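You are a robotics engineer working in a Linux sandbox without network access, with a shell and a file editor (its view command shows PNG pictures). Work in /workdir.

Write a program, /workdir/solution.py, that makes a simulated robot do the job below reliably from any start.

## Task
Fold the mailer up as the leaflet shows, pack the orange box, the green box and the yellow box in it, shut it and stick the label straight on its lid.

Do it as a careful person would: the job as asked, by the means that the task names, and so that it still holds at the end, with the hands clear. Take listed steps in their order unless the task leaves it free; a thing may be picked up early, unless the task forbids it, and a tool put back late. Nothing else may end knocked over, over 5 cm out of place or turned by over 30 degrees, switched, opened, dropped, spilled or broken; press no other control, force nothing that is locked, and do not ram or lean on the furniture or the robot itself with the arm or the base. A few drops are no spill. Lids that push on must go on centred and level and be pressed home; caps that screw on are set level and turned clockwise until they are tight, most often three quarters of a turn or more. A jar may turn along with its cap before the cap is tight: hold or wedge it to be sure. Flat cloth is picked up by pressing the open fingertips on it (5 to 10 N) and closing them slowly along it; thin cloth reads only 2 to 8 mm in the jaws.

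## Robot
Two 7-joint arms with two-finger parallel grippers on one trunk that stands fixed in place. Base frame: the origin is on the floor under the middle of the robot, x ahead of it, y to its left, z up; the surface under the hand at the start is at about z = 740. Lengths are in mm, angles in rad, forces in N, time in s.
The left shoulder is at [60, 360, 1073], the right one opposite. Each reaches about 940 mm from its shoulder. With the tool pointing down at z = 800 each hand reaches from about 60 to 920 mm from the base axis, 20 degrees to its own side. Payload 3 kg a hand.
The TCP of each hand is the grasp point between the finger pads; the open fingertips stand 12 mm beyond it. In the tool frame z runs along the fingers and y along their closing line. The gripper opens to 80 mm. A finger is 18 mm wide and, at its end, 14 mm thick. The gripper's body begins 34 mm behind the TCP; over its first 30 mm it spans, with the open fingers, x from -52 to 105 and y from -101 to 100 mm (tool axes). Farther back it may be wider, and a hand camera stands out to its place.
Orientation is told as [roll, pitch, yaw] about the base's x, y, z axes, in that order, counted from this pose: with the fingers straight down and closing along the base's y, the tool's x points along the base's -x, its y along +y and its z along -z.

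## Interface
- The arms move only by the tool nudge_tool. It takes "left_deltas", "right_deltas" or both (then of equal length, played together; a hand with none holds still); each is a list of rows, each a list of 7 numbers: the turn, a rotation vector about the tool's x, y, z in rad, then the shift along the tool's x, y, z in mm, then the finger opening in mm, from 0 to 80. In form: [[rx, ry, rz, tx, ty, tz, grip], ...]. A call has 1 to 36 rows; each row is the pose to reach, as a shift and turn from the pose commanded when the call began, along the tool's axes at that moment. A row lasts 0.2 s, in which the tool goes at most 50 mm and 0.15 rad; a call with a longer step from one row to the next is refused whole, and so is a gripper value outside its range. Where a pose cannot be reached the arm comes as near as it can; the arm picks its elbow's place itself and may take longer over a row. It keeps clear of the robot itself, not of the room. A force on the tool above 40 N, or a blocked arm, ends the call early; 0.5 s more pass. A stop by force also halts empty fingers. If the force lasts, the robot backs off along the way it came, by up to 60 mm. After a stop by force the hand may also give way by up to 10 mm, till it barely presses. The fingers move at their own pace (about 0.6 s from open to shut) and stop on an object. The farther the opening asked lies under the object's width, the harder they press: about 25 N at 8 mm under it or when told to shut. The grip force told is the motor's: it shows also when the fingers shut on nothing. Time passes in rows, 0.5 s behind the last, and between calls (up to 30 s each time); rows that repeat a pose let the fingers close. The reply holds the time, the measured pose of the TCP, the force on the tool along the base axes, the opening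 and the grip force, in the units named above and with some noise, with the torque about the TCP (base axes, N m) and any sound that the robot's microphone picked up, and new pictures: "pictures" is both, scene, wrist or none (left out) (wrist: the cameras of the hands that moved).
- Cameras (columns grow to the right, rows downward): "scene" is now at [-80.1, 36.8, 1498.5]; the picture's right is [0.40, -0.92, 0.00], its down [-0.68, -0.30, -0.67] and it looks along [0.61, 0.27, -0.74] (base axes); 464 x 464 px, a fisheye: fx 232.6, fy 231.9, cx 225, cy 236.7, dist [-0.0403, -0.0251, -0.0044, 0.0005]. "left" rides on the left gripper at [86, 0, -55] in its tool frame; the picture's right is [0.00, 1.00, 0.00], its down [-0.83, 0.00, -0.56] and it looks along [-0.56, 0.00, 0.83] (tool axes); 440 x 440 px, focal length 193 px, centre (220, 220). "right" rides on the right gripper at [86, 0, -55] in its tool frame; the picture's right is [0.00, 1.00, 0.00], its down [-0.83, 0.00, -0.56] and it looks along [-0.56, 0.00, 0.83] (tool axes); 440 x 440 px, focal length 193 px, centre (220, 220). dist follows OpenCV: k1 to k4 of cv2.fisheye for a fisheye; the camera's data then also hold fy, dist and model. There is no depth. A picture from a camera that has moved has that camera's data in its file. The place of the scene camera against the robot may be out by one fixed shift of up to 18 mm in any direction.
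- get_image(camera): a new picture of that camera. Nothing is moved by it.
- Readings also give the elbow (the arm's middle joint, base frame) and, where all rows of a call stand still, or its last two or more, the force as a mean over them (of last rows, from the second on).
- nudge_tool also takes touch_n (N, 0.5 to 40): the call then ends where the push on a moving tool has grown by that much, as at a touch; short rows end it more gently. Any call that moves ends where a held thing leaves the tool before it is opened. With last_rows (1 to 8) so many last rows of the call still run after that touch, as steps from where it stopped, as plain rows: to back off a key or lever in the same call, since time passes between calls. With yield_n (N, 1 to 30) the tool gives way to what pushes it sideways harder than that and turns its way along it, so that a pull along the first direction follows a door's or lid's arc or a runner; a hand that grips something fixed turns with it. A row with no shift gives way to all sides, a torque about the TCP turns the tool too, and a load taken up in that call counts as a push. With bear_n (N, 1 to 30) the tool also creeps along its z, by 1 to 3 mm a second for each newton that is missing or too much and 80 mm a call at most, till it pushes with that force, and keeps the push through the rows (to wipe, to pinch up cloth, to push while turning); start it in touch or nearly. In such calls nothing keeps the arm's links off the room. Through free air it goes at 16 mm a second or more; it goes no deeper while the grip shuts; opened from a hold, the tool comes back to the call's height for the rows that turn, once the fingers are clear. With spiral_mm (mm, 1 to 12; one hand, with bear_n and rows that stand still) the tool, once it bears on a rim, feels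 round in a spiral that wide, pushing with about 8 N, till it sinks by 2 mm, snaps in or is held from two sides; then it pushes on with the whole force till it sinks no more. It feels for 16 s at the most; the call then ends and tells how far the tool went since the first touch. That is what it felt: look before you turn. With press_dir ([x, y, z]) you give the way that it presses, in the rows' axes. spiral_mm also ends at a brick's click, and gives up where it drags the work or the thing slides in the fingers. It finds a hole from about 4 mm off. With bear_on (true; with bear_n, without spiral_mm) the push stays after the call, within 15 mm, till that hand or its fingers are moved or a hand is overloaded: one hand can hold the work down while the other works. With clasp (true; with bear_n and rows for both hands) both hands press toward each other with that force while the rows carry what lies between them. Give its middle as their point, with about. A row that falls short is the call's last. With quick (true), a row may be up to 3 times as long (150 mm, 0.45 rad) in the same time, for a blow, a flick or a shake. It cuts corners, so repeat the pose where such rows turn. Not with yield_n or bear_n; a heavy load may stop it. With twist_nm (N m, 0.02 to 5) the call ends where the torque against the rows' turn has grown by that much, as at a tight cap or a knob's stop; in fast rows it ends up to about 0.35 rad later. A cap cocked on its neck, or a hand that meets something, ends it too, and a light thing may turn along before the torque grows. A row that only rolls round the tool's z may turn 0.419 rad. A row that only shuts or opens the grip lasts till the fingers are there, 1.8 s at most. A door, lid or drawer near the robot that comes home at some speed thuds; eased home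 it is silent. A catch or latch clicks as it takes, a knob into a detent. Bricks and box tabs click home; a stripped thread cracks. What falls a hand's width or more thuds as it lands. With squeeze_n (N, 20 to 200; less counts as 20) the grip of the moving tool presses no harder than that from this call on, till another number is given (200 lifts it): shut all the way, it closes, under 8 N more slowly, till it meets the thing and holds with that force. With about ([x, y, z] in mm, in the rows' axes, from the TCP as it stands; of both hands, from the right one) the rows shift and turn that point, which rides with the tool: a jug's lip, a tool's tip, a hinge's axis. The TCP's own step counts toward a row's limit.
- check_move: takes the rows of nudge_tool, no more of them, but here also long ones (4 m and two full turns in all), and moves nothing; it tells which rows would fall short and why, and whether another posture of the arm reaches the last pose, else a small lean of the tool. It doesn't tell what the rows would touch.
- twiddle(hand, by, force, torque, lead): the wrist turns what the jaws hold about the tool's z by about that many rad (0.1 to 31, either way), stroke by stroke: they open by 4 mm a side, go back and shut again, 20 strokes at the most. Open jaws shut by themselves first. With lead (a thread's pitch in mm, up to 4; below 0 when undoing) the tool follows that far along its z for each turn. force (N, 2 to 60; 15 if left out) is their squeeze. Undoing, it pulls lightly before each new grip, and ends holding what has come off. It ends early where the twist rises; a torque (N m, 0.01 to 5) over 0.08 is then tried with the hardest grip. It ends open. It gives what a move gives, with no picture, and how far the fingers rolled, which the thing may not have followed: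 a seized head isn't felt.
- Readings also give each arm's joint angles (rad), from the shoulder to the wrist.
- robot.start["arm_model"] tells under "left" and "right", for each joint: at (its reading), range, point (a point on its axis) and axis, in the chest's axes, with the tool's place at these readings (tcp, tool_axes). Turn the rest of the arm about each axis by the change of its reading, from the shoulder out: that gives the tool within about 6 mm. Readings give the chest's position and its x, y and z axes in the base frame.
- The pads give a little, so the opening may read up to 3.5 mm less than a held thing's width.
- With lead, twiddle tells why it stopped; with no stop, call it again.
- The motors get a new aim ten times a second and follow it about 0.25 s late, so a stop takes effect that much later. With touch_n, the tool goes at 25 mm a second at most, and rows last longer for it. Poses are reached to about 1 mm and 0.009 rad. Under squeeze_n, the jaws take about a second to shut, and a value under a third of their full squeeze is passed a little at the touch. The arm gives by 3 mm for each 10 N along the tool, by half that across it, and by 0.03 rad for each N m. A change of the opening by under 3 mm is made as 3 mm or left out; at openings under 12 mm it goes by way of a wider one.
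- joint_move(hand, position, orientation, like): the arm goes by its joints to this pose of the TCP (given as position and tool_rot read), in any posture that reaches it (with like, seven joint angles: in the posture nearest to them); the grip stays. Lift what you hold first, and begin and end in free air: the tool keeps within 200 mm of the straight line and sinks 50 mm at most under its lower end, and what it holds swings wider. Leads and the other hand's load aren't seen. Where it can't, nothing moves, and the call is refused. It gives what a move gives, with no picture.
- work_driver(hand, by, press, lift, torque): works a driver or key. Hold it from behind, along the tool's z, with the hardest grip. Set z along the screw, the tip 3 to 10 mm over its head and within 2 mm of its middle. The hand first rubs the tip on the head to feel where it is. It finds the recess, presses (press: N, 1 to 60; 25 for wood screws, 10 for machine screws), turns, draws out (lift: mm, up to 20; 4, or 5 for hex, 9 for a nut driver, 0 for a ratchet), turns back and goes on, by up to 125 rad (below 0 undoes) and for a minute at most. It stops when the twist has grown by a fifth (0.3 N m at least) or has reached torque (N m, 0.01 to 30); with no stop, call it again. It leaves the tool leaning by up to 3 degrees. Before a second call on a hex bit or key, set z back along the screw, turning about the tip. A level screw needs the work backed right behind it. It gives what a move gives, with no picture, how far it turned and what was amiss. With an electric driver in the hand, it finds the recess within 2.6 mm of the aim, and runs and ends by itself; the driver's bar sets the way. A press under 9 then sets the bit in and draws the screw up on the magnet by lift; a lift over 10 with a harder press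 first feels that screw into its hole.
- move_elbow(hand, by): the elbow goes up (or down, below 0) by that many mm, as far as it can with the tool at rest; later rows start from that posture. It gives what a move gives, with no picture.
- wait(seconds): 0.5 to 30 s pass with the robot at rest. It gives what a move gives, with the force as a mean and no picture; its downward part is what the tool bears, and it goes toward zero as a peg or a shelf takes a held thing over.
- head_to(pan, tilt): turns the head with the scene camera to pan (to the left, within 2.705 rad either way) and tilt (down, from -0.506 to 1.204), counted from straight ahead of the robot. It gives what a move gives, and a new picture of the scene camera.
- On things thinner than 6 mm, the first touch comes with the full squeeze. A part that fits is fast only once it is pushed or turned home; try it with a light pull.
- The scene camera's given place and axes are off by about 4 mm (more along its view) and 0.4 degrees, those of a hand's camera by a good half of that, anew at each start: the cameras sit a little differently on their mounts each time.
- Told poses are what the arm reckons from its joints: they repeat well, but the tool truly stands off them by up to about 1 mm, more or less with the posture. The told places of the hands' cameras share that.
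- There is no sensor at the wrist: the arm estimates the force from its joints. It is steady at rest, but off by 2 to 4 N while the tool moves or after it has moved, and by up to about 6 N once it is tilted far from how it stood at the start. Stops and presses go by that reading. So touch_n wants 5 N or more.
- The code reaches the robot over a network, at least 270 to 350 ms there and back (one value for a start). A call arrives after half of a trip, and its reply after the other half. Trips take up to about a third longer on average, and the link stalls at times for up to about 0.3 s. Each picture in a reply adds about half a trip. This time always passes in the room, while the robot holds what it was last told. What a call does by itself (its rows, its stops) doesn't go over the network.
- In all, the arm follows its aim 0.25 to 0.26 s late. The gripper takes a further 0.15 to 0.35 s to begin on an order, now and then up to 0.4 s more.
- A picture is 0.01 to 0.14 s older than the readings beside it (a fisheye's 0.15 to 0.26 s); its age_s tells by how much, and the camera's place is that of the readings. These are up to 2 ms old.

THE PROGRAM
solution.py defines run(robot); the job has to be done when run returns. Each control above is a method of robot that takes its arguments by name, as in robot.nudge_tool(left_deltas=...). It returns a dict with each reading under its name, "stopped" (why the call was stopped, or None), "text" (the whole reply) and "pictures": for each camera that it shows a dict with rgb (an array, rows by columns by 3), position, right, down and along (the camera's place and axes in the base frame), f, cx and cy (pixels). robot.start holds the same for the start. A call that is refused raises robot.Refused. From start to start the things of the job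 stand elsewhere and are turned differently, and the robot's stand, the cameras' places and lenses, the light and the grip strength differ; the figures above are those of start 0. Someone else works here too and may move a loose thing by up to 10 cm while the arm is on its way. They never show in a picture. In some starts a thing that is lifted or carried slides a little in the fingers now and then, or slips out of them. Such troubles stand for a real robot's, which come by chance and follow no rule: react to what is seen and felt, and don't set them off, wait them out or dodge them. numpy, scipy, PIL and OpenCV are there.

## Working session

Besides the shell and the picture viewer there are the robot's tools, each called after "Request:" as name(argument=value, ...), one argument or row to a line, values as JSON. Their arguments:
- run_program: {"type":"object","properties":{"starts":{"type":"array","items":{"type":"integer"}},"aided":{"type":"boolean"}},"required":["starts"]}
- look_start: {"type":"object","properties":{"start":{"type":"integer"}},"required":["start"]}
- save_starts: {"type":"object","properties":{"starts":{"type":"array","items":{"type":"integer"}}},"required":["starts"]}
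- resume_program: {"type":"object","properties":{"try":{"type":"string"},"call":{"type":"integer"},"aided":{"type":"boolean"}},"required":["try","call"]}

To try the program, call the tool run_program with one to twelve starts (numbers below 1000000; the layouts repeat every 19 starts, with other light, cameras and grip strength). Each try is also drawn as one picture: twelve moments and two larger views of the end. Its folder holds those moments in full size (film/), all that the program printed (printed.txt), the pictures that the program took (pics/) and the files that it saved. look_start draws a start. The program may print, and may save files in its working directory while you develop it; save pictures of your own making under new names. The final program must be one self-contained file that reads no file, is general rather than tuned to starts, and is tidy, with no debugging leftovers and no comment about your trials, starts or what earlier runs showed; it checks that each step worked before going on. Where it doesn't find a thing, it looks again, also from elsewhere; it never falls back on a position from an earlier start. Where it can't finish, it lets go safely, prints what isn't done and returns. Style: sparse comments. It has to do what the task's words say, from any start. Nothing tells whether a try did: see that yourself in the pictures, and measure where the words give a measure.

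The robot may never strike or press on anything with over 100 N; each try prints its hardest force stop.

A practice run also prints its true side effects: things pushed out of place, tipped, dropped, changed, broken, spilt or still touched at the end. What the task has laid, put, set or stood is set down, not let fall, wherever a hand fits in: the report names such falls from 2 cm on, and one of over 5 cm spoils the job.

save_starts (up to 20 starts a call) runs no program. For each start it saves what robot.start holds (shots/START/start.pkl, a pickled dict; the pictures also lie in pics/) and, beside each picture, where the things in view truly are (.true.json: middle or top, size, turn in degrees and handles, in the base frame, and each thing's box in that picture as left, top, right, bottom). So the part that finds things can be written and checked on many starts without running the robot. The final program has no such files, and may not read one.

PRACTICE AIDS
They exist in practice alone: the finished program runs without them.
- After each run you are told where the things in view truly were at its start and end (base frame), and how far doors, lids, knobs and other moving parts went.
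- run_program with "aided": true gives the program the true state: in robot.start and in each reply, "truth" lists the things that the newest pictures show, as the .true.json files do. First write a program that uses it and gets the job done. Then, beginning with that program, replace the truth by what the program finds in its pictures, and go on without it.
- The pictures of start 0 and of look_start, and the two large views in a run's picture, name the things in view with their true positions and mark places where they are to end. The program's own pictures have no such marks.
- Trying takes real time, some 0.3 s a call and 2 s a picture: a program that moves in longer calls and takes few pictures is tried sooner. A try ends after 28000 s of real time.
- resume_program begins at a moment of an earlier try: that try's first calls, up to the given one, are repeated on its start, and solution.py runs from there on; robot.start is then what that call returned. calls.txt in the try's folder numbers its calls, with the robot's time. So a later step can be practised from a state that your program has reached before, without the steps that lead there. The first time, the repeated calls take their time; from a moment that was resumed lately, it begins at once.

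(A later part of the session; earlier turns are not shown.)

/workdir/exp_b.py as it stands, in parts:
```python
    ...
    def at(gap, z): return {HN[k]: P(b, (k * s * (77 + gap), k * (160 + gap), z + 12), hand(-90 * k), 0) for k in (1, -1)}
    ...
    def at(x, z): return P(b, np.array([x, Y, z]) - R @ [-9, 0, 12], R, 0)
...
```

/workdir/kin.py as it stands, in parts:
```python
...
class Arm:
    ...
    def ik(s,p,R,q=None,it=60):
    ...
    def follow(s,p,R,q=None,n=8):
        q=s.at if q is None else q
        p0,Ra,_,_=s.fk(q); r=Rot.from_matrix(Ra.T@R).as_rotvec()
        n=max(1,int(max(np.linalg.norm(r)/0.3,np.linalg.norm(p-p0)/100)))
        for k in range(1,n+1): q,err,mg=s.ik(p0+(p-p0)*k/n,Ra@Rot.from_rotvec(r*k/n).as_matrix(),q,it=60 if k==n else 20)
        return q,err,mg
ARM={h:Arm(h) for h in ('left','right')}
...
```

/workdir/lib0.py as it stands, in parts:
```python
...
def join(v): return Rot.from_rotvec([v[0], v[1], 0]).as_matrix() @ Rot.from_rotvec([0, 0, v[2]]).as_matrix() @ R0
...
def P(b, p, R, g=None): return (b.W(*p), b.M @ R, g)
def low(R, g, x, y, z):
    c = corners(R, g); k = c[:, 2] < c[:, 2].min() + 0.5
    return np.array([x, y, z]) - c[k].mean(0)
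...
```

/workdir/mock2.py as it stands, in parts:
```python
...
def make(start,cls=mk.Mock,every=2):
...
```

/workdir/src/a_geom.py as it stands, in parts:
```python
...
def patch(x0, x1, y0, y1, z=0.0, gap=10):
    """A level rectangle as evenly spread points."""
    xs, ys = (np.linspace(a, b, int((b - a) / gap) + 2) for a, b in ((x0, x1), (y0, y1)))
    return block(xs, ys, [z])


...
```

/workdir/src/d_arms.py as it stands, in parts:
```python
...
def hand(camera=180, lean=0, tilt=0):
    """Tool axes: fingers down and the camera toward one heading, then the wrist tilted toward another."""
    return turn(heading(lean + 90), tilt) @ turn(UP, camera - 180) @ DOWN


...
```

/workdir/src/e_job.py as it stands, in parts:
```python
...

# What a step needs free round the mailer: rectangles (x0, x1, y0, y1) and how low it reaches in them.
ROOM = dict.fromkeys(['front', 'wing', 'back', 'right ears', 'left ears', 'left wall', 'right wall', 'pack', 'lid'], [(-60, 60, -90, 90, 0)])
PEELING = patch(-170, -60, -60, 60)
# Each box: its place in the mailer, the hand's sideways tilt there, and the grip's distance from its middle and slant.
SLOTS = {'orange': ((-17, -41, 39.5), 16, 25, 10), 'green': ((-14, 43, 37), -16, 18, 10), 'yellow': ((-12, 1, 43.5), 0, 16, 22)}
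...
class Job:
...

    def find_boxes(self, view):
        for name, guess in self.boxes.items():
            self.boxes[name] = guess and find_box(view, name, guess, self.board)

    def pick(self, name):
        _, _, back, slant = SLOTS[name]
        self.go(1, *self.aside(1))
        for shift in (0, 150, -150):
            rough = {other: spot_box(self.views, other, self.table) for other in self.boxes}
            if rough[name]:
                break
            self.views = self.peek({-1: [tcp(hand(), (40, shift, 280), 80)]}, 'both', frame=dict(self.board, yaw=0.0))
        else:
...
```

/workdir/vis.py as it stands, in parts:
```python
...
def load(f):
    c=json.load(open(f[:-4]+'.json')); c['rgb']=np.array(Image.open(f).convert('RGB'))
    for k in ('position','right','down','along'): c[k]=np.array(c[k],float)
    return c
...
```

```bash
cd /workdir && cat mock2.py && cat t_e.py && cat tv.py && cat dl.py && cat last.sh lg.sh
```

```text
"""dry run of src/ with perfect perception: python3 mock2.py START [sweep]"""
import sys, glob, json, pickle, warnings, types
warnings.simplefilter('ignore')
import numpy as np
import kin, mock as mk, sweep as sw
m=types.ModuleType('sol'); exec(''.join(open(f).read() for f in sorted(glob.glob('/workdir/src/*.py'))),m.__dict__)
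KEY={'front':'F','back':'B','lid':'lid','tuck':'tuck',**{(k,s):n+v for s,n in ((1,'l'),(-1,'r')) for k,v in {'front ear':'FE','back ear':'BE','wing':'W','outer':'O','top':'T','inner':'I'}.items()}}
LAY=pickle.load(open('/workdir/v/layouts.pkl','rb'))
def make(start,cls=mk.Mock,every=2):
    r=cls(start,every); Y=LAY[start]; m.Camera=lambda *a:None; j=m.Job(r); r.job=j
    def sync():
        r.O=np.array([j.mailer['x'],j.mailer['y'],740.]); r.M=kin.rot('z',j.mailer['yaw']); r.ang={KEY[k]:v for k,v in j.mailer.items() if k in KEY}
    nudge=r.nudge_tool
    def nt(**k):
        sync(); st=[f.name for f in __import__('traceback').extract_stack()]
        r.only=not any(n in st for n in ('overview','aside','make_room','pick','peel_label')) and r.count>=r.first and not getattr(r,'all',0)
        r.count+=1; rep=nudge(**k); rep['text']='click'
        if 'pick' in st and rep['right_width']==0: rep['right_width']=m.BOXES[r.box][1]-2
        return rep
    r.nudge_tool=nt; r.count=0; r.first=3
    parts=r.parts
    def pp():
        A,P=parts()
        return A,(([] if r.only else P[:17])+P[17:])
    if cls is mk.Mock: r.parts=pp
    def survey():
        j.mailer.update(Y['mailer']); j.table,j.board,j.label=dict(Y['table']),dict(Y['board']),dict(Y['label']); j.boxes=dict.fromkeys(m.BOXES)
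        j.overview(); j.overview(180,0,30,180,230); j.overview(-90,0,60,190,240)
        if cls is mk.Mock: r.extra=[kin.Cvx('board',m.place(m.BOARD,j.board)),kin.Cvx('feeder',m.place(m.block((-34,86),(-59,59),(-75,0)),j.label))]+[kin.Cvx(n,m.box_body(n,Y[n])) for n in m.BOXES]
    def look(expected=()):
        j.mailer.update(expected); j.overview(); r.count=0
    j.survey=survey; j.look=look; j.seen=lambda rep:[types.SimpleNamespace(camera=types.SimpleNamespace(name=''))]
    pick=j.pick
    def pk(n): r.box=n; r.extra=[e for e in r.extra if e.name!=n]; return pick(n)
    j.pick=pk
    m.find_mailer=lambda v,s,*a:dict(s); m.spot_box=lambda v,n,t:dict(Y[n]); m.find_box=lambda v,n,g,b:dict(Y[n]); m.packed=lambda *a:True; m.find_label=lambda v,g:dict(g)
    j.feel_table=(lambda f:lambda w:{s:0.4*m.UP for s in f(w)})(j.feel_table)
    return r,j
if __name__=='__main__':
    if sys.argv[1]=='sweep':
        r,j=make(0,sw.M2); m.Job.make_room=lambda s,r:None
        for n,f in j.steps():
            r.tag=n
            if n=='peel the label': j.mailer0=dict(j.mailer); j.label=dict(j.label,yaw=0.); 
            f()
        pickle.dump((sw.HM,j.mailer,j.label),open('v/hm.pkl','wb'))
    else:
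        for s in sys.argv[1:]:
            print('== start',s); r,j=make(int(s)); last=None
            for n,f in j.steps():
                r.tag=n; f()
                p=(round(j.mailer['x']),round(j.mailer['y']))
                if p!=last: print('   ',n,p); last=p
            print('time',round(r.t),'calls',r.n)
import pickle,numpy as np,cv2
from dl import sheet
HM,M,Lb=pickle.load(open('v/hm.pkl','rb')); ims=[]
for k,H in HM.items():
    if k in ('find the things','check the label','lay the blank square') or 'pack' in k: continue
    im=np.full(H.shape+(3,),255,np.uint8); im[H<78]=(200,200,255); im[H<27]=(255,180,80); im[H<11]=(200,0,0)
    im=im[30:170,55:225] if 'peel' not in k else im[30:170,110:280]
    im=cv2.resize(im[::-1,::-1],None,fx=3,fy=3,interpolation=cv2.INTER_NEAREST)
    for y in range(-400,401,100):
        u=int((425-y)*.6); cv2.line(im,(u,0),(u,420),(120,120,120)); cv2.putText(im,str(y),(u-14,410),0,.4,(0,0,0))
    for x in range(-200,401,100):
        v=int((450-x)*.6); cv2.line(im,(0,v),(510,v),(120,120,120)); cv2.putText(im,str(x),(0,v-2),0,.4,(0,0,0))
    cv2.putText(im,k,(120,16),0,.6,(0,0,0)); ims.append(im)
sheet(ims,4,470); print(M['x'],M['y'],Lb)
import sys,time
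from dl import *
np.set_printoptions(precision=2,suppress=True,linewidth=200)
import glob
for f in sorted(glob.glob('src/[a-c]_*.py')): exec(open(f).read())
def truth_pose(D):
    ref = {'left inner wall': (0, 214.2), 'right inner wall': (0, -214.2), 'left back ear': (96.5, 122.9), 'right back ear': (96.5, -122.9), 'left front ear': (-96.5, 122.9), 'right front ear': (-96.5, -122.9),
           'left outer wall': (0, 135), 'right outer wall': (0, -135), 'left wall top': (0, 174.9), 'right wall top': (0, -174.9), 'lid': (194.4, 0), 'back wall': (98, 0), 'front wall': (-98, 0), '': (0, 0), 'left lid wing': (194.5, 114.6), 'right lid wing': (194.5, -114.6)}
    T={t['name']:t for d in D for t in d['truth']}
    K=[k for k in ref if ('mailer '+k).strip() in T]
    A = np.array([complex(*ref[k]) for k in K]); B = np.array([complex(*T[('mailer '+k).strip()]['centre'][:2]) for k in K])
    z = np.sum((B - B.mean()) * np.conj(A - A.mean())); z /= abs(z); o = B.mean() - z * A.mean()
    return np.array([o.real,o.imag,np.degrees(np.angle(z))]),T
def mkviews(D):
    cams={}; V=[]
    for d in D:
        V.append([])
        for n,p in d['pics'].items():
            if n not in cams: cams[n]=Camera(n,p)
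            V[-1].append(View(cams[n],p,None if n=='scene' else d['pose'][n][2]))
    return cams,V
def xyz(s): return np.array([s['x'],s['y'],s['yaw']])
def draw(v,bodies,key='warm',S=2):
    im=cv2.resize(v.picture['rgb'],None,fx=S,fy=S,interpolation=cv2.INTER_CUBIC); im=(im*(0.6+0.4*cv2.resize(v.clear,None,fx=S,fy=S))[...,None]).astype(np.uint8)
    m,n,f=edges(v,key,bodies,2)
    if len(m):
        p=v.project(m@np.vstack(bodies))
        for a,b in zip(p,f): cv2.circle(im,tuple(np.int32(a*S)),1,(0,255,0) if np.linalg.norm(a-b)<0.8 else (255,0,0),-1)
    return im
import pickle, numpy as np, cv2
from PIL import Image
def looks(run): return pickle.load(open(f'/workdir/runs/{run}/looks.pkl','rb'))
def sheet(ims, cols, size=None, f='v/a.png'):
    size = size or max(i.shape[1] for i in ims)
    ims=[np.dstack([i]*3) if i.ndim==2 else i for i in ims]
    ims=[cv2.resize(i,(size,int(size*i.shape[0]/i.shape[1])),interpolation=cv2.INTER_AREA if size<i.shape[1] else cv2.INTER_CUBIC) for i in ims]
    h=max(i.shape[0] for i in ims); M=np.zeros((h*((len(ims)+cols-1)//cols),cols*size,3),np.uint8)
    for k,i in enumerate(ims): M[k//cols*h:k//cols*h+i.shape[0],k%cols*size:k%cols*size+size]=i
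    Image.fromarray(M).save('/workdir/'+f)
#!/bin/bash
ls -d /workdir/runs/* | sort -V | tail -${1:-1} | head -1
#!/bin/bash
d=${1:-$(./last.sh)}
cut -c1-230 $d/log.txt | sed -e 's/ [lr][IOT]=[0-9.]*//g' -e 's/ [lr][BF]E=[0-9.]*//g'
```

```bash
cd /workdir && python3 -c "
import pickle,numpy as np
L=pickle.load(open('v/layouts.pkl','rb'))
for k,v in (L.items() if isinstance(L,dict) else enumerate(L)):
    print(k,{a:({x:round(float(y)) for x,y in b.items()} if isinstance(b,dict) else b) for a,b in v.items()})
" | sed "s/'//g; s/, z: 740//g; s/x: //g; s/y: //g; s/yaw: //g"; grep -n "def angles" -A28 lib0.py exp.py | head -60
```

```text
0 {mailer: {523, 65, -5}, board: {669, -268, -87}, label: {661, 444, z: 816, -1}, orange: {584, -273, z: 748, -84}, green: {668, -269, z: 748, -91}, yellow: {752, -264, z: 748, -85}, table: {400, 0, 0}}
1 {mailer: {483, 99, 29}, board: {622, -295, -87}, label: {591, 443, z: 816, -6}, orange: {537, -299, z: 748, -84}, green: {621, -295, z: 748, -91}, yellow: {705, -290, z: 748, -85}, table: {350, 0, 0}}
2 {mailer: {455, -37, -1}, board: {589, -376, 85}, label: {618, 248, z: 816, 29}, orange: {673, -384, z: 748, 88}, green: {590, -376, z: 748, 81}, yellow: {506, -368, z: 748, 87}, table: {350, 0, 0}}
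3 {mailer: {415, 44, -13}, board: {452, -309, 77}, label: {548, 419, z: 816, -7}, orange: {535, -328, z: 748, 80}, green: {453, -309, z: 748, 73}, yellow: {371, -290, z: 748, 79}, table: {300, 0, 0}}
4 {mailer: {518, 72, -11}, board: {595, -319, -105}, label: {610, 390, z: 816, -25}, orange: {513, -297, z: 748, -102}, green: {594, -318, z: 748, -109}, yellow: {676, -340, z: 748, -103}, table: {350, 0, 0}}
5 {mailer: {454, 56, -39}, board: {583, -322, 58}, label: {552, 417, z: 816, -19}, orange: {655, -367, z: 748, 61}, green: {584, -322, z: 748, 54}, yellow: {512, -278, z: 748, 60}, table: {300, 0, 0}}
6 {mailer: {523, 58, -28}, board: {534, -278, -101}, label: {588, 479, z: 816, 11}, orange: {451, -262, z: 748, -98}, green: {533, -278, z: 748, -105}, yellow: {616, -293, z: 748, -99}, table: {350, 0, 0}}
7 {mailer: {571, -93, -25}, board: {670, -408, -82}, label: {662, 282, z: 816, 4}, orange: {587, -420, z: 748, -79}, green: {670, -408, z: 748, -86}, yellow: {753, -395, z: 748, -80}, table: {400, 0, 0}}
8 {mailer: {518, -83, 13}, board: {648, -426, -59}, label: {647, 320, z: 816, 17}, orange: {575, -469, z: 748, -56}, green: {647, -426, z: 748, -63}, yellow: {720, -383, z: 748, -57}, table: {400, 0, 0}}
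9 {mailer: {379, -63, 1}, board: {523, -375, 112}, label: {501, 381, z: 816, 7}, orange: {602, -343, z: 748, 115}, green: {524, -374, z: 748, 108}, yellow: {446, -405, z: 748, 114}, table: {250, 0, 0}}
10 {mailer: {550, 70, 35}, board: {635, -243, -89}, label: {663, 475, z: 816, -3}, orange: {550, -244, z: 748, -86}, green: {634, -243, z: 748, -93}, yellow: {718, -242, z: 748, -87}, table: {400, 0, 0}}
11 {mailer: {569, -43, 29}, board: {583, -418, 25}, label: {652, 325, z: 816, 19}, orange: {620, -495, z: 748, 28}, green: {584, -419, z: 748, 21}, yellow: {548, -343, z: 748, 27}, table: {400, 0, 0}}
12 {mailer: {383, -130, -16}, board: {501, -474, 112}, label: {508, 277, z: 816, 5}, orange: {579, -443, z: 748, 115}, green: {501, -474, z: 748, 108}, yellow: {423, -505, z: 748, 114}, table: {250, 0, 0}}
13 {mailer: {548, 58, -21}, board: {615, -337, -102}, label: {664, 386, z: 816, -13}, orange: {532, -319, z: 748, -99}, green: {614, -337, z: 748, -106}, yellow: {696, -354, z: 748, -100}, table: {400, 0, 0}}
14 {mailer: {507, -35, -20}, board: {623, -450, -64}, label: {601, 271, z: 816, 16}, orange: {547, -487, z: 748, -61}, green: {622, -450, z: 748, -68}, yellow: {698, -414, z: 748, -62}, table: {350, 0, 0}}
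15 {mailer: {575, -66, 33}, board: {664, -380, 86}, label: {658, 339, z: 816, 0}, orange: {749, -385, z: 748, 89}, green: {665, -380, z: 748, 82}, yellow: {581, -374, z: 748, 88}, table: {400, 0, 0}}
16 {mailer: {466, 105, -18}, board: {534, -259, -63}, label: {607, 449, z: 816, -10}, orange: {459, -298, z: 748, -60}, green: {533, -259, z: 748, -67}, yellow: {608, -221, z: 748, -61}, table: {350, 0, 0}}
17 {mailer: {444, 102, -24}, board: {539, -308, 83}, label: {558, 428, z: 816, 5}, orange: {624, -317, z: 748, 86}, green: {540, -308, z: 748, 79}, yellow: {457, -298, z: 748, 85}, table: {300, 0, 0}}
18 {mailer: {458, -22, -21}, board: {545, -428, -54}, label: {531, 312, z: 816, 5}, orange: {476, -478, z: 748, -51}, green: {544, -429, z: 748, -58}, yellow: {612, -379, z: 748, -52}, table: {300, 0, 0}}
lib0.py:84:def angles(r, tag=''):
lib0.py-85-    out = {}
lib0.py-86-    for t in r.get('truth') or []:
lib0.py-87-        if 'now' in t: out[SHORT.get(t['name'][7:], t['name'])] = t['now']
lib0.py-88-        elif t['name'] == 'mailer': out['M'] = (t['centre'], t['yaw'], t['tilt'])
lib0.py-89-    L('   ', tag, *[f'{k}={v}' for k, v in sorted(out.items()) if k == 'M' or abs(v) > 1.4])
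lib0.py-90-    return out
lib0.py-91-def truth_frame(b):
lib0.py-92-    T = {t['name'][7:]: t for t in b.r.start['truth']}
lib0.py-93-    ref = {'left inner wall': (0, 214.2), 'right inner wall': (0, -214.2), 'left back ear': (96.5, 122.9), 'right back ear': (96.5, -122.9), 'left front ear': (-96.5, 122.9), 'right front ear': (-96.5, -122.9),
lib0.py-94-           'left outer wall': (0, 135), 'right outer wall': (0, -135), 'left wall top': (0, 174.9), 'right wall top': (0, -174.9), 'lid': (194.4, 0), 'back wall': (98, 0), 'front wall': (-98, 0), '': (0, 0), 'left lid wing': (194.5, 114.6), 'right lid wing': (194.5, -114.6)}
lib0.py-95-    names = [t['name'] for t in b.r.start['truth']]
lib0.py-96-    K = [k for k in ref if ('mailer ' + k).strip() in names]
lib0.py-97-    A = np.array([complex(*ref[k]) for k in K]); B = np.array([complex(*[t for t in b.r.start['truth'] if t['name'] == ('mailer ' + k).strip()][0]['centre'][:2]) for k in K])
lib0.py-98-    z = np.sum((B - B.mean()) * np.conj(A - A.mean())); z /= abs(z); o = B.mean() - z * A.mean()
lib0.py-99-    b.M = rot('z', np.degrees(np.angle(z))); b.O = np.array([o.real, o.imag, 740.])
lib0.py-100-    return b.M
lib0.py-101-
lib0.py-102-def hand(cam=180, lean=0, tilt=0):
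lib0.py-103-    a = np.radians(lean)
lib0.py-104-    return rot([-np.sin(a), np.cos(a), 0], tilt) @ rot('z', cam - 180) @ R0
lib0.py-105-def corners(R, g=0):
lib0.py-106-    return np.array([[sx * 9, sy * (g / 2 + t), 12] for sx in (-1, 1) for sy in (-1, 1) for t in (0, 14)]) @ R.T
lib0.py-107-def S(d): return np.sin(np.radians(d))
lib0.py-108-def C(d): return np.cos(np.radians(d))
lib0.py-109-def P(b, p, R, g=None): return (b.W(*p), b.M @ R, g)
lib0.py-110-def low(R, g, x, y, z):
lib0.py-111-    c = corners(R, g); k = c[:, 2] < c[:, 2].min() + 0.5
lib0.py-112-    return np.array([x, y, z]) - c[k].mean(0)
```

```bash
cd /workdir && python3 - <<'E'
import re
s=open('src/e_job.py').read()
old=s[s.index("# What a step needs free"):s.index("# Each box: its place")]
new='''def flipped(room):
    return [(x0, x1, -y1, -y0, lowest) for x0, x1, y0, y1, lowest in room]


# What a step needs free round the mailer: rectangles (x0, x1, y0, y1) and how low it reaches in them.
FLAPS = [(-63, 63, -249, 249, 0), (-135, 135, -152, 152, 0)]
BLANK = FLAPS + [(135, 250, -151, 151, 0), (250, 322, -85, 85, 0)]
HOLDING = [(-12, 12, 245, 312, 14), (-100, 105, 175, 245, 30)]
CLASPING = [(187, 228, 150, 180, 0), (105, 310, 125, 222, 30)]
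LIFTING = [(95, 300, -212, -100, 14), (172, 222, -295, -100, 6), (50, 310, -345, -90, 30), (170, 235, -390, -345, 30)]
SWEEPING = [(-160, 140, 125, 210, 6), (-140, 72, 210, 292, 6), (-220, 155, 160, 315, 30), (-140, 80, 315, 342, 30)]
ROLLING = [(-22, 22, 245, 280, 0), (-100, 105, 225, 298, 30), (-15, 15, 298, 380, 30)]
PINNING = [(-65, 65, 0, 102, 0), (-145, 65, 100, 225, 30), (-75, -10, 225, 298, 30)]
ROOM = {'front': BLANK,
        'wing': BLANK + CLASPING + flipped(CLASPING),
        'back': BLANK + HOLDING + LIFTING,
        'right ears': FLAPS + HOLDING + flipped(SWEEPING),
        'left ears': FLAPS + flipped(HOLDING) + SWEEPING,
        'left wall': FLAPS[:1] + flipped(HOLDING) + ROLLING,
        'right wall': [(-63, 63, -249, 225, 0)] + flipped(ROLLING),
        'pack': [(-100, 160, -170, 105, 0)],
        'lid': PINNING + flipped(PINNING)}
PEELING = np.vstack([patch(-190, -30, -105, 0), patch(-60, -30, -10, 10)])
'''
s=s.replace(old,new)
# drop unused method
i=s.index("    def find_boxes(self, view):"); j=s.index("    def pick(self, name):")
s=s[:i]+s[j:]
open('src/e_job.py','w').write(s)
E
cat sweep.py | head -40; cat > t_f.py <<'E'
import pickle,numpy as np,glob,types
m=types.ModuleType('sol'); exec(''.join(open(f).read() for f in sorted(glob.glob('/workdir/src/*.py'))),m.__dict__)
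HM,M,Lb=pickle.load(open('v/hm.pkl','rb'))
mp={'raise the front wall':'front','raise a wing':'wing','lift the back wall':'back','raise the back wall':'back','fold in the right ears':'right ears','fold in the left ears':'left ears','stand the walls upright':'left ears','fold and lock the left wall':'left wall','flatten the right wing':'right wall','fold and lock the right wall':'right wall','fold the tuck flap':'lid','fold the right wing':'lid','fold the left wing':'lid','shut the lid':'lid'}
H0=HM['peel the label']; X=(np.arange(H0.shape[0])*5-400+2.5)[:,None]+0*H0.clip(0,1); Y=(np.arange(H0.shape[1])*5-700+2.5)[None]+0*H0.clip(0,1)
for k,r in mp.items():
    H=HM[k]; low=np.full(H.shape,999.)
    for x0,x1,y0,y1,z in m.ROOM[r]:
        i=(X>=x0-6)&(X<=x1+6)&(Y>=y0-6)&(Y<=y1+6); low[i]=np.minimum(low[i],z)
    bad=(H<78)&(H<low-1)&(X>-110)&(abs(Y)>130)
    print(k,bad.sum(), *( [(X[bad].min(),X[bad].max(),Y[bad].min(),Y[bad].max(),H[bad].min().round())] if bad.any() else []))
for k in ('peel the label','stick the label on'):
    H=HM[k]
    for t in (40,78,100,130):
        b=(H<t)&((Y>150) if 'peel' in k else (X<-70))
        if b.any(): print(k,t,X[b].min(),X[b].max(),Y[b].min(),Y[b].max())
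print(M['x'],M['y'],M['yaw'],Lb)
E
python3 t_f.py
```

```text
import sys, importlib.util, pickle, warnings
warnings.simplefilter('ignore')
from mock import *
import mock
X0,Y0,RES=-400,-700,5
HM={}
def stamp(H,c,O):
    V=c.V-O
    if V[:,2].min()>130 or V[:,0].min()<-390 or abs(V[:,1]).max()>690: return
    eq=ConvexHull(V).equations; lo=np.floor((V[:,:2].min(0)-[X0,Y0])/RES).astype(int); hi=np.ceil((V[:,:2].max(0)-[X0,Y0])/RES).astype(int)+1
    x,y=np.meshgrid(X0+RES*np.arange(lo[0],hi[0]),Y0+RES*np.arange(lo[1],hi[1]),indexing='ij')
    d=-(eq[:,0,None,None]*x+eq[:,1,None,None]*y+eq[:,3,None,None])+1.5; nz=eq[:,2]; nz=np.where(np.abs(nz)<1e-6,1e-6,nz)
    z=d/nz[:,None,None]; zl=z[nz<0].max(0); zh=z[nz>0].min(0)
    sl=H[lo[0]:hi[0],lo[1]:hi[1]]; np.minimum(sl,np.where(zl<=zh,zl,999),out=sl)
class M2(Mock):
    def parts(s):
        A,Mp=super().parts(); H=HM.setdefault(s.tag,np.full((200,280),999.))
        for c in A['left']+A['right']+Mp: stamp(H,c,s.O)
        return {'left':[],'right':[]},[]
if __name__=='__main__':
    sp=importlib.util.spec_from_file_location('sol','solution.py'); m=importlib.util.module_from_spec(sp); sp.loader.exec_module(m); m.L=lambda *a:None
    r=M2(0); m.run(r); pickle.dump(HM,open('v/hm.pkl','wb'))
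raise the front wall 1418 (np.float64(-107.5), np.float64(232.5), np.float64(-242.5), np.float64(247.5), np.float64(-2.0))
raise a wing 1398 (np.float64(-57.5), np.float64(232.5), np.float64(-242.5), np.float64(247.5), np.float64(-4.0))
lift the back wall 1340 (np.float64(-57.5), np.float64(232.5), np.float64(-242.5), np.float64(247.5), np.float64(-2.0))
raise the back wall 1125 (np.float64(-57.5), np.float64(242.5), np.float64(-357.5), np.float64(247.5), np.float64(-9.0))
fold in the right ears 1142 (np.float64(-107.5), np.float64(147.5), np.float64(-242.5), np.float64(247.5), np.float64(-9.0))
fold in the left ears 1152 (np.float64(-107.5), np.float64(147.5), np.float64(-242.5), np.float64(247.5), np.float64(-9.0))
stand the walls upright 1119 (np.float64(-57.5), np.float64(62.5), np.float64(-242.5), np.float64(247.5), np.float64(-9.0))
fold and lock the left wall 1164 (np.float64(-57.5), np.float64(62.5), np.float64(-242.5), np.float64(307.5), np.float64(-9.0))
flatten the right wing 547 (np.float64(-57.5), np.float64(62.5), np.float64(-242.5), np.float64(-132.5), np.float64(-2.0))
fold and lock the right wall 589 (np.float64(-57.5), np.float64(62.5), np.float64(-272.5), np.float64(-132.5), np.float64(-4.0))
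fold the tuck flap 0
fold the right wing 0
fold the left wing 0
shut the lid 0
peel the label 40 12.5 42.5 352.5 397.5
peel the label 78 -22.5 122.5 312.5 427.5
peel the label 100 -47.5 147.5 297.5 427.5
peel the label 130 -62.5 147.5 287.5 427.5
stick the label on 40 -167.5 -112.5 -57.5 -22.5
stick the label on 78 -222.5 -72.5 -107.5 7.5
stick the label on 100 -232.5 -72.5 -112.5 17.5
stick the label on 130 -257.5 -72.5 -117.5 17.5
500.0 30.0 0.0 {'x': 661.0, 'y': 444.0, 'z': 815.5, 'yaw': 0.0}
```

```bash
cd /workdir && sed -i 's/^PEELING = .*/PEELING = patch(-195, -35, -112, 20, -70)/' src/e_job.py && sed -i 's/bad=(H<78)&(H<low-1)/bad=(H<78)\&(low>0)\&(H<low-3)/; s/\[(X\[bad\].min(),X\[bad\].max(),Y\[bad\].min(),Y\[bad\].max(),H\[bad\].min().round())\]/[[float(v) for v in (X[bad].min(),X[bad].max(),Y[bad].min(),Y[bad].max(),H[bad].min().round())]]/' t_f.py && python3 t_f.py | head -14; time python3 mock2.py 0 2>&1 | cut -c1-200
```

```text
raise the front wall 0
raise a wing 0
lift the back wall 40 [182.5, 212.5, -227.5, -157.5, 1.0]
raise the back wall 6 [152.5, 242.5, -357.5, -352.5, 74.0]
fold in the right ears 0
fold in the left ears 5 [92.5, 112.5, 217.5, 217.5, 26.0]
stand the walls upright 0
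fold and lock the left wall 3 [-27.5, 22.5, 307.5, 307.5, 77.0]
flatten the right wing 0
fold and lock the right wall 0
fold the tuck flap 0
fold the right wing 0
fold the left wing 0
shut the lid 0
== start 0
3 find the things IK right err0 margin0.13 j7
    find the things (523, 65)
    lay the blank square (500, 105)
12 raise the front wall IK left err37 margin0.00 j4
13 raise the front wall lcam/table:5.1
14 raise the front wall rfing+/base:-11.0 rfing-/base:-11.0 rfing-/rO:-4.8 rblock/B:3.6 lcam/table:5.1 rblock/table:6.6
15 raise the front wall lfore2/rfore2:-1.1 lbody/rcam:5.5 lcam/table:5.9 lbody/rstalk:21.0
16 raise the front wall lfore2/rfore2:-1.2 lbody/rcam:5.1 lbody/rstalk:20.6
17 raise the front wall lfore2/rfore2:-0.3 lbody/rcam:6.6 lbody/rstalk:22.1
18 raise the front wall lfore2/rfore2:20.2
19 raise the front wall lfore2/rfore2:18.4 IK left err595 margin0.00 j5
20 raise a wing IK left err536 margin0.00 j6
21 raise a wing IK left err504 margin0.00 j6
22 raise a wing IK left err471 margin0.00 j6
23 raise a wing IK left err471 margin0.00 j6
25 raise a wing IK left err599 margin0.00 j6
26 raise a wing IK left err2321 margin0.00 j4
27 lift the back wall IK left err2215 margin0.00 j1
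28 lift the back wall rblock/table:4.8 IK left err2232 margin0.00 j1
29 lift the back wall lfing+/base:-9.0 lfing-/base:-9.0 rblock/table:2.8 IK left err2241 margin0.00 j1
30 lift the back wall rblock/table:6.1
31 lift the back wall lbody/rfing-:22.2
33 lift the back wall IK left err2222 margin0.00 j1
34 lift the back wall IK left err2151 margin0.00 j1
36 raise the back wall IK left err2056 margin0.00 j1
37 raise the back wall lfing+/lI:-10.0 lfing-/lI:-10.0 lfing+/lT:-4.6 lfing-/lT:-4.6 IK left err2065 margin0.00 j1
42 raise the back wall IK left err2049 margin0.00 j1
43 raise the back wall IK left err1987 margin0.00 j1
44 fold in the right ears IK left err2056 margin0.00 j1
45 fold in the right ears lfing+/lI:-10.0 lfing-/lI:-10.0 lfing+/lT:-4.6 lfing-/lT:-4.6 IK left err2065 margin0.00 j1
59 fold in the right ears IK left err2049 margin0.00 j1
60 fold in the right ears IK left err1987 margin0.00 j1
61 fold in the left ears IK left err2034 margin0.00 j1
62 fold in the left ears IK left err2059 margin0.00 j1
63 fold in the left ears lfing+/F:-13.2 IK left err2058 margin0.00 j1
64 fold in the left ears IK left err2055 margin0.00 j1
65 fold in the left ears IK left err1953 margin0.00 j1
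67 fold in the left ears rfing+/rI:-10.0 rfing-/rI:-10.0 rfing+/rT:-4.6 rfing-/rT:-4.6
68 fold in the left ears IK left err2222 margin0.00 j1
69 fold in the left ears IK left err2262 margin0.00 j1
70 fold in the left ears IK left err2257 margin0.00 j1
71 fold in the left ears IK left err2236 margin0.00 j1
72 fold in the left ears IK left err2221 margin0.00 j1
73 fold in the left ears IK left err2232 margin0.00 j1
74 fold in the left ears IK left err2242 margin0.00 j1
75 fold in the left ears IK left err2246 margin0.00 j1
76 fold in the left ears IK left err2249 margin0.00 j1
77 fold in the left ears IK left err2243 margin0.00 j1
79 fold in the left ears IK left err2200 margin0.00 j1
    fold in the left ears (485, 55)
81 stand the walls upright rfing+/rI:-10.0 rfing-/rI:-10.0 rfing+/rT:-4.6 rfing-/rT:-4.6
82 stand the walls upright IK left err2149 margin0.00 j1
83 stand the walls upright IK left err2199 margin0.00 j1
84 stand the walls upright IK left err2223 margin0.00 j1
85 stand the walls upright IK left err2206 margin0.00 j1
86 stand the walls upright lfore2/rl7:-57.3 lfore2/rfore2:-56.7 lfore2/rl6:-47.5 lfore2/rgrip7:-47.3 lfore2/rwrist:-46.3 lwrist/rgrip7:-20.9 lfore2/rbody:-7.3 IK left err2029 margin0.00 j1
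90 fold and lock the left wall rfing+/rI:-10.0 rfing-/rI:-10.0 rfing+/rT:-4.6 rfing-/rT:-4.6
108 flatten the right wing lfing+/lT:-8.5 lfing+/lO:-5.0 lfing+/lI:-4.8
115 fold and lock the right wall lfing+/lT:-8.5 lfing+/lO:-5.0 lfing+/lI:-4.8
162 fold the tuck flap lbody/lW:3.1
163 fold the tuck flap lfing+/lO:-6.1 lfing-/lO:-6.1 lfing+/lT:-5.3 lfing-/lT:-5.3 lbody/lW:3.0
170 fold the right wing lbody/lW:3.1
171 fold the right wing lfing+/lO:-6.1 lfing-/lO:-6.1 lfing+/lT:-5.3 lfing-/lT:-5.3 lbody/lW:3.0
179 fold the left wing rfing+/rO:-6.1 rfing-/rO:-6.1 rfing+/rT:-5.3 rfing-/rT:-5.3
188 shut the lid rfing+/rO:-6.1 rfing-/rO:-6.1 rfing+/rT:-5.3 rfing-/rT:-5.3
211 stick the label on lblock/rbody:23.3
212 stick the label on lblock/rbody:24.6
time 538 calls 223
real	1m27.173s
user	1m26.546s
sys	0m0.775s
```

```bash
cd /workdir && cat mock.py && sed -n 1,75p kin.py
```

```text
"""dry run of a program against the offline model"""
import sys, importlib.util
from kin import *
from PIL import Image
class Mock:
    class Refused(Exception): pass
    is_mock=True
    def __init__(s,start=0,every=2):
        s.start=pickle.load(open(f'/workdir/shots/{start}/start.pkl','rb')); s.q={};s.P={};s.w={}
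        for h in ARM:
            s.q[h]=np.array(s.start[h+'_joint angles']); s.w[h]=80
            s.P[h]=(np.array(s.start[h+'_position']),Rot.from_euler('xyz',s.start[h+'_tool_rot']).as_matrix()@R0)
        import json
        s.start['truth']=list({t['name']:t for c in ('scene','left','right') for t in json.load(open(f'/workdir/shots/{start}/pics/000_{c}.true.json'))['things']}.values())
        s.n=0; s.t=0; s.ang={}; s.O=None; s.M=np.eye(3); s.frames=[]; s.every=every; s.tag=''; s.extra=[]; s.check=True
    def reply(s):
        r={'stopped':None,'text':'','clock':s.t,'pictures':{},'truth':[]}
        for h in ARM:
            r[h+'_position']=list(s.P[h][0]); r[h+'_tool_rot']=list(Rot.from_matrix(s.P[h][1]@R0.T).as_euler('xyz')); r[h+'_width']=s.w[h]; r[h+'_ft_force']=[0,0,0]; r[h+'_joint angles']=list(s.q[h]); r[h+'_grip_force']=0
        return r
    def parts(s):
        A={h:arm_parts(h,*s.P[h],s.w[h],s.q[h]) for h in ARM}
        return A,(mailer_parts(s.ang,s.O,s.M) if s.O is not None else [])+s.extra
    def nudge_tool(s,left_deltas=None,right_deltas=None,**kw):
        D={h:d for h,d in (('left',left_deltas),('right',right_deltas)) if d is not None}; base=dict(s.P); s.n+=1
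        N=len(next(iter(D.values()))); worst={}; ik={h:(0,9,0) for h in D}
        for i in range(N):
            moved=False
            for h,d in D.items():
                p,R=base[h]; new=(p+R@np.array(d[i][3:6]),R@Rot.from_rotvec(d[i][:3]).as_matrix())
                moved|=np.abs(new[0]-s.P[h][0]).max()>0.01 or np.abs(new[1]-s.P[h][1]).max()>1e-4 or s.w[h]!=d[i][6]
                s.P[h]=new; s.w[h]=d[i][6]
                s.q[h],e,m=ARM[h].ik(*new,s.q[h],it=16); ik[h]=(max(ik[h][0],e),min(ik[h][1],m.min()),m.argmin()+1 if m.min()<ik[h][1] else ik[h][2])
            s.t+=0.2
            if not s.check or not moved or (i%s.every and i<N-1): continue
            A,Mp=s.parts(); F=[]
            for h in D:
                F+=[(d,h[0]+a,b) for d,a,b in near(A[h],Mp,getattr(s,"lim",6)) if not a.startswith('fing') or d<-4]
                F+=[(round(c.V[:,2].min()-740,1),h[0]+c.name,'table') for c in A[h] if c.V[:,2].min()<748 and not c.name.startswith('fing')]
            F+=[(d,'l'+a,'r'+b) for d,a,b in near(A['left'],A['right'],25)]
            for d,a,b in F: worst[a,b]=min(worst.get((a,b),99),float(d))
        msg=[f'{a}/{b}:{d}' for (a,b),d in sorted(worst.items(),key=lambda t:t[1])][:7]+[f'IK {h} err{e:.0f} margin{m:.2f} j{j}' for h,(e,m,j) in ik.items() if e>1 or m<0.15]
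        if msg: print(s.n,s.tag,*msg)
        return s.reply()
    def snap(s,text=''):
        A,Mp=s.parts(); s.frames.append((A['left']+A['right']+Mp,f'{s.n} {text or s.tag}',s.O))
    def film(s,f='v/a.png',views=((200,25),),scale=0.9,size=(450,400),cols=4):
        ims=[render(P,O+[0,0,130],az,el,scale,size,t) for P,t,O in s.frames for az,el in views]
        if not ims: return
        while len(ims)%cols: ims.append(ims[0]*0+255)
        Image.fromarray(np.vstack([np.hstack(ims[i:i+cols]) for i in range(0,len(ims),cols)])).save(f)
    def wait(s,**k): return s.reply()
    get_image=head_to=wait
if __name__=='__main__':
    sp=importlib.util.spec_from_file_location('sol','solution.py'); m=importlib.util.module_from_spec(sp); sp.loader.exec_module(m)
    m.L=(lambda *a:None if str(a[0]).startswith(("t=","  ")) else print(*a))
    r=Mock(int(sys.argv[1]) if len(sys.argv)>1 else 0); m.run(r); r.film('v/film.png')
"""offline model: arms, hands, mailer"""
import numpy as np, pickle, cv2
from scipy.spatial.transform import Rotation as Rot
from scipy.spatial import ConvexHull
from lib0 import rot, R0
np.set_printoptions(precision=2, suppress=True, linewidth=200)
AM = pickle.load(open('/workdir/shots/0/start.pkl','rb'))['arm_model']
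CH = np.array([0,0,1073.])
def rv(a,t):
    K=np.array([[0,-a[2],a[1]],[a[2],0,-a[0]],[-a[1],a[0],0]]); return np.eye(3)+np.sin(t)*K+(1-np.cos(t))*K@K
class Arm:
    def __init__(s,h):
        m=AM[h]; s.h=h; s.at=np.array(m['at']); s.rng=np.array(m['range']); s.pt=np.array(m['point'])+CH
        s.ax=np.array(m['axis']); s.ax/=np.linalg.norm(s.ax,axis=1)[:,None]; s.tcp=np.array(m['tcp'])+CH; s.R=np.array(m['tool_axes']).T
    def fk(s,q):
        R=np.eye(3); t=np.zeros(3); P=[];A=[]
        for i in range(7):
            P.append(R@s.pt[i]+t); A.append(R@s.ax[i])
            Q=rv(s.ax[i],q[i]-s.at[i]); t=t+R@(s.pt[i]-Q@s.pt[i]); R=R@Q
        return R@s.tcp+t,R@s.R,np.array(P),np.array(A)
    def ik(s,p,R,q=None,it=60):
        q=(s.at if q is None else q).copy(); mid=s.rng.mean(1); half=(s.rng[:,1]-s.rng[:,0])/2
        for k in range(it):
            p1,R1,P,A=s.fk(q)
            e=np.r_[(p-p1)/300,Rot.from_matrix(R@R1.T).as_rotvec()]
            J=np.vstack([np.cross(A,p1-P).T/300,A.T])
            u=(q-mid)/half; g=-u**7*0.3-0.01*u
            if k>it-12: g*=0
            Jp=J.T@np.linalg.inv(J@J.T+1e-4*np.eye(6))
            dq=Jp@e+(np.eye(7)-Jp@J)@g
            dq*=min(1,0.3/(np.abs(dq).max()+1e-9))
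            q=np.clip(q+dq,s.rng[:,0],s.rng[:,1])
        p1,R1,P,A=s.fk(q)
        err=np.linalg.norm(p-p1)+300*np.linalg.norm(Rot.from_matrix(R@R1.T).as_rotvec())
        return q,err,np.minimum(q-s.rng[:,0],s.rng[:,1]-q)
    def follow(s,p,R,q=None,n=8):
        q=s.at if q is None else q
        p0,Ra,_,_=s.fk(q); r=Rot.from_matrix(Ra.T@R).as_rotvec()
        n=max(1,int(max(np.linalg.norm(r)/0.3,np.linalg.norm(p-p0)/100)))
        for k in range(1,n+1): q,err,mg=s.ik(p0+(p-p0)*k/n,Ra@Rot.from_rotvec(r*k/n).as_matrix(),q,it=60 if k==n else 20)
        return q,err,mg
ARM={h:Arm(h) for h in ('left','right')}
class Cvx:
    def __init__(s,name,V,col=(200,200,200)):
        s.name=name; s.V=np.array(V,float); s.col=col; s._h=None
    def moved(s,p,R):
        c=Cvx(s.name,s.V@R.T+p,s.col); c._h=s.faces(); return c
    def faces(s):
        if s._h is None: s._h=ConvexHull(s.V).simplices
        return s._h
def gjk(A,B):
    """signed-ish distance between convex point sets (negative: rough depth)"""
    v=A.mean(0)-B.mean(0); S=[]
    for _ in range(40):
        w=A[np.argmin(A@v)]-B[np.argmax(B@v)]
        if S and v@v-v@w<1e-4*np.linalg.norm(v)+1e-9: return np.linalg.norm(v)
        S.append(w); v,S=closest(S)
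        if v@v<1e-8: break
    else: return np.linalg.norm(v)
    D=(A[:,None]-B[None]).reshape(-1,3)
    return ConvexHull(D).equations[:,3].max()
def closest(S):
    import itertools
    best=None; n=len(S)
    for k in range(n):
        for c in itertools.combinations(range(n-1),k):
            T=np.array([S[i] for i in c]+[S[-1]])
            if k==0: v=T[0]
            else:
                E=T[:-1]-T[-1]; G=E@E.T
                if abs(np.linalg.det(G))<1e-9: continue
                l=np.linalg.solve(G,-E@T[-1])
                if l.min()<0 or l.sum()>1: continue
                v=T[-1]+l@E
            if best is None or v@v<best[0]@best[0]-1e-12: best=(v,list(T))
```

```bash
cd /workdir && cat > t_g.py <<'E'
import numpy as np,glob,types,kin
m=types.ModuleType('sol'); exec(''.join(open(f).read() for f in sorted(glob.glob('/workdir/src/*.py'))),m.__dict__)
A=kin.ARM['left']; print(A.rng.T, A.pt, A.tcp)
# wrist distance vs j4
for q4 in (2.0,2.3,2.5,A.rng[3,1]):
    q=A.at.copy(); q[3]=q4; p,R,P,_=A.fk(q); print(q4,np.linalg.norm(P[5]-P[1]).round(), np.linalg.norm(P[5]-p).round())
def mg(wp,h='left'):
    q,e,g=kin.ARM[h].follow(wp[0],wp[1]); return '  -- ' if e>1 else f'{g.min():.2f}'+'abcdefg'[g.argmin()]
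for tilt in (20,):
  hook=m.hand(180,180,tilt)
  for edge in (250,300,350,400):
    for dx,z in ((-50,100),(-45,-13),(-20,40),(35,70),(95,30)):
        print(tilt,edge,dx,z,*[mg(m.at(hook,(edge+dx,y,740+z),0,(-9,0,12))) for y in (-150,-100,-50,0,50,100,150,200)])
E
python3 t_g.py
```

```text
[[-2.86 -1.73 -2.86  0.1  -2.86 -0.58 -3.65]
 [ 2.86  1.73  2.86  3.04  2.86  3.12  2.08]] [[  60.   360.  1073. ]
 [  60.   360.  1073. ]
 [  78.   356.2 1388.5]
 [ 156.6  331.4 1383.7]
 [ 511.4  219.  1258.3]
 [ 511.4  219.  1258.3]
 [ 595.1  192.3 1151.2]] [ 595.   192.3 1051.2]
2.0 520.0 225.0
2.3 441.0 225.0
2.5 383.0 225.0
3.03687 213.0 225.0
20 250 -50 100 0.40g 0.20g 0.01g 0.23d 0.09d 0.00d   --    -- 
20 250 -45 -13 0.74a 0.62d 0.47d   --    --    --    --    -- 
20 250 -20 40 0.71g 0.57d 0.41d 0.18g   --    --    --    -- 
20 250 35 70 0.67g 0.60d 0.45d 0.05g   --    --    --    -- 
20 250 95 30 0.83f 0.70d 0.55d 0.41d   --  0.12g 0.19d 0.11d
20 300 -50 100 0.48g 0.31g 0.11g 0.02g 0.10d   --    --    -- 
20 300 -45 -13 0.79f 0.65d 0.51d   --    --  0.00g 0.07d   -- 
20 300 -20 40 0.77g 0.61d 0.46d 0.32d   --  0.02g   --    -- 
20 300 35 70 0.71g 0.66d 0.51d 0.34g   --    --  0.07g   -- 
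20 300 95 30 0.84f 0.74f 0.63d 0.50d 0.39d 0.07g 0.26g 0.24d
20 350 -50 100 0.56g 0.42g 0.24g 0.13g 0.08g 0.03d   --    -- 
20 350 -45 -13 0.78f 0.67f 0.55d   --  0.00g 0.06g 0.15g 0.08d
20 350 -20 40 0.81g 0.67d 0.52d 0.38d   --  0.07g 0.14d 0.06d
20 350 35 70 0.76g 0.74d 0.59d 0.48d 0.24g 0.01g   --  0.20d
20 350 95 30 0.87f 0.77f 0.67f 0.58f 0.48f   --  0.23g 0.38d
20 400 -50 100 0.63g 0.55g 0.41g 0.27g 0.19g 0.15g 0.05d   -- 
20 400 -45 -13 0.78f 0.67f 0.56f 0.45f 0.06g 0.13g 0.21g 0.20d
20 400 -20 40 0.83g 0.74d 0.60d 0.47d 0.39d   --  0.24g 0.19d
20 400 35 70 0.82g 0.82g 0.69d 0.57d 0.46d 0.39g 0.10g 0.13g
20 400 95 30 0.90f 0.80f 0.71f 0.62f 0.53f 0.45f 0.37f 0.29f
```

```bash
cd /workdir && python3 - <<'E'
s=open('mock.py').read()
s=s.replace("s.q[h],e,m=ARM[h].ik(*new,s.q[h],it=16); ik[h]","s.q[h],e,m=ARM[h].ik(*new,s.q[h],it=16)\n                if e>30:\n                    q2,e2,m2=ARM[h].follow(*new)\n                    s.q[h]=q2 if e2<e else s.q[h]\n                ik[h]")
open('mock.py','w').write(s)
s=open('mock2.py').read()
s=s.replace("print('== start',s); r,j=make(int(s)); last=None","print('== start',s); r,j=make(int(s)); last=None; r.check=not __import__('os').environ.get('IK')")
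open('mock2.py','w').write(s)
E
python3 -c "
import kin
print(kin.ARM['right'].rng.T, kin.ARM['right'].at)"
(IK=1 python3 mock2.py 9 > v/m9.txt 2>&1 &  IK=1 python3 mock2.py 17 > v/m17.txt 2>&1; wait); cut -c1-110 v/m9.txt v/m17.txt
```

```text
[[-2.86 -1.73 -2.86  0.1  -2.86 -0.58 -3.65]
 [ 2.86  1.73  2.86  3.04  2.86  3.12  2.08]] [ 0.09 -0.21  0.08  2.34  0.02  1.    0.16]
== start 9
    find the things (379, -63)
4 lay the blank square IK right err0 margin0.00 j4
5 lay the blank square IK right err0 margin0.04 j4
10 lay the blank square IK right err0 margin0.13 j4
11 lay the blank square IK right err0 margin0.12 j4
    lay the blank square (350, 30)
12 raise the front wall IK left err417 margin0.00 j4
13 raise the front wall IK left err0 margin0.13 j4
17 raise the front wall IK left err0 margin0.05 j4
19 raise the front wall IK left err0 margin0.01 j4
20 raise a wing IK right err0 margin0.09 j7
21 raise a wing IK right err0 margin0.13 j7
36 raise the back wall IK left err0 margin0.05 j4
42 raise the back wall IK left err0 margin0.05 j4
43 raise the back wall IK left err0 margin0.02 j4
44 fold in the right ears IK left err0 margin0.07 j4
46 fold in the right ears IK right err0 margin0.11 j4
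52 fold in the right ears IK right err0 margin0.07 j4
59 fold in the right ears IK left err0 margin0.06 j4
60 fold in the right ears IK left err0 margin0.03 j4 IK right err0 margin0.10 j4
66 fold in the left ears IK right err0 margin0.09 j4
71 fold in the left ears IK left err0 margin0.12 j4
78 fold in the left ears IK right err0 margin0.10 j4
79 fold in the left ears IK left err0 margin0.14 j4 IK right err0 margin0.07 j4
    fold in the left ears (365, -35)
80 stand the walls upright IK right err0 margin0.10 j4
82 stand the walls upright IK left err160 margin0.00 j4
83 stand the walls upright IK left err0 margin0.00 j4
84 stand the walls upright IK left err0 margin0.07 j4
87 stand the walls upright IK right err0 margin0.10 j4
88 stand the walls upright IK right err0 margin0.07 j4
89 fold and lock the left wall IK right err0 margin0.10 j4
91 fold and lock the left wall IK left err0 margin0.10 j4
92 fold and lock the left wall IK left err0 margin0.10 j4
105 fold and lock the left wall IK right err0 margin0.10 j4
106 fold and lock the left wall IK right err0 margin0.08 j4
107 flatten the right wing IK left err0 margin0.15 j4
113 flatten the right wing IK left err0 margin0.14 j4
116 fold and lock the right wall IK right err0 margin0.06 j4
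117 fold and lock the right wall IK right err0 margin0.06 j4
121 fold and lock the right wall IK right err0 margin0.13 j4
122 fold and lock the right wall IK right err0 margin0.13 j4
138 pack the orange box IK right err0 margin0.07 j4
140 pack the orange box IK right err0 margin0.06 j4
141 pack the orange box IK right err0 margin0.07 j4
148 pack the green box IK right err0 margin0.06 j4
150 pack the green box IK right err0 margin0.06 j4
151 pack the green box IK right err0 margin0.07 j4
158 pack the yellow box IK right err0 margin0.07 j4
160 pack the yellow box IK right err0 margin0.06 j4
161 pack the yellow box IK right err0 margin0.07 j4
162 fold the tuck flap IK left err0 margin0.09 j4
168 fold the tuck flap IK left err0 margin0.08 j4
169 fold the tuck flap IK left err0 margin0.05 j4
170 fold the right wing IK left err0 margin0.09 j4
176 fold the right wing IK left err0 margin0.08 j4
177 fold the right wing IK left err0 margin0.05 j4
178 fold the left wing IK right err0 margin0.07 j4
184 fold the left wing IK right err0 margin0.08 j4
185 fold the left wing IK right err0 margin0.06 j4
187 shut the lid IK right err0 margin0.07 j4
196 shut the lid IK right err0 margin0.08 j4
197 shut the lid IK right err0 margin0.06 j4
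201 peel the label IK left err0 margin0.09 j4
214 stick the label on IK left err0 margin0.08 j4
time 542 calls 224
== start 17
3 find the things IK right err14 margin0.00 j7
    find the things (444, 102)
4 lay the blank square IK right err62 margin0.00 j7
10 lay the blank square IK left err54 margin0.00 j4
11 lay the blank square IK left err0 margin0.04 j4
    lay the blank square (400, 80)
12 raise the front wall IK left err466 margin0.00 j4
13 raise the front wall IK left err0 margin0.10 j4
17 raise the front wall IK left err12 margin0.00 j4
19 raise the front wall IK left err14 margin0.00 j4
71 fold in the left ears IK left err0 margin0.12 j4
    fold in the left ears (405, 35)
82 stand the walls upright IK left err22 margin0.00 j4
83 stand the walls upright IK left err0 margin0.10 j4
    flatten the right wing (435, 85)
218 stick the label on IK left err0 margin0.09 j4
time 545 calls 228
```

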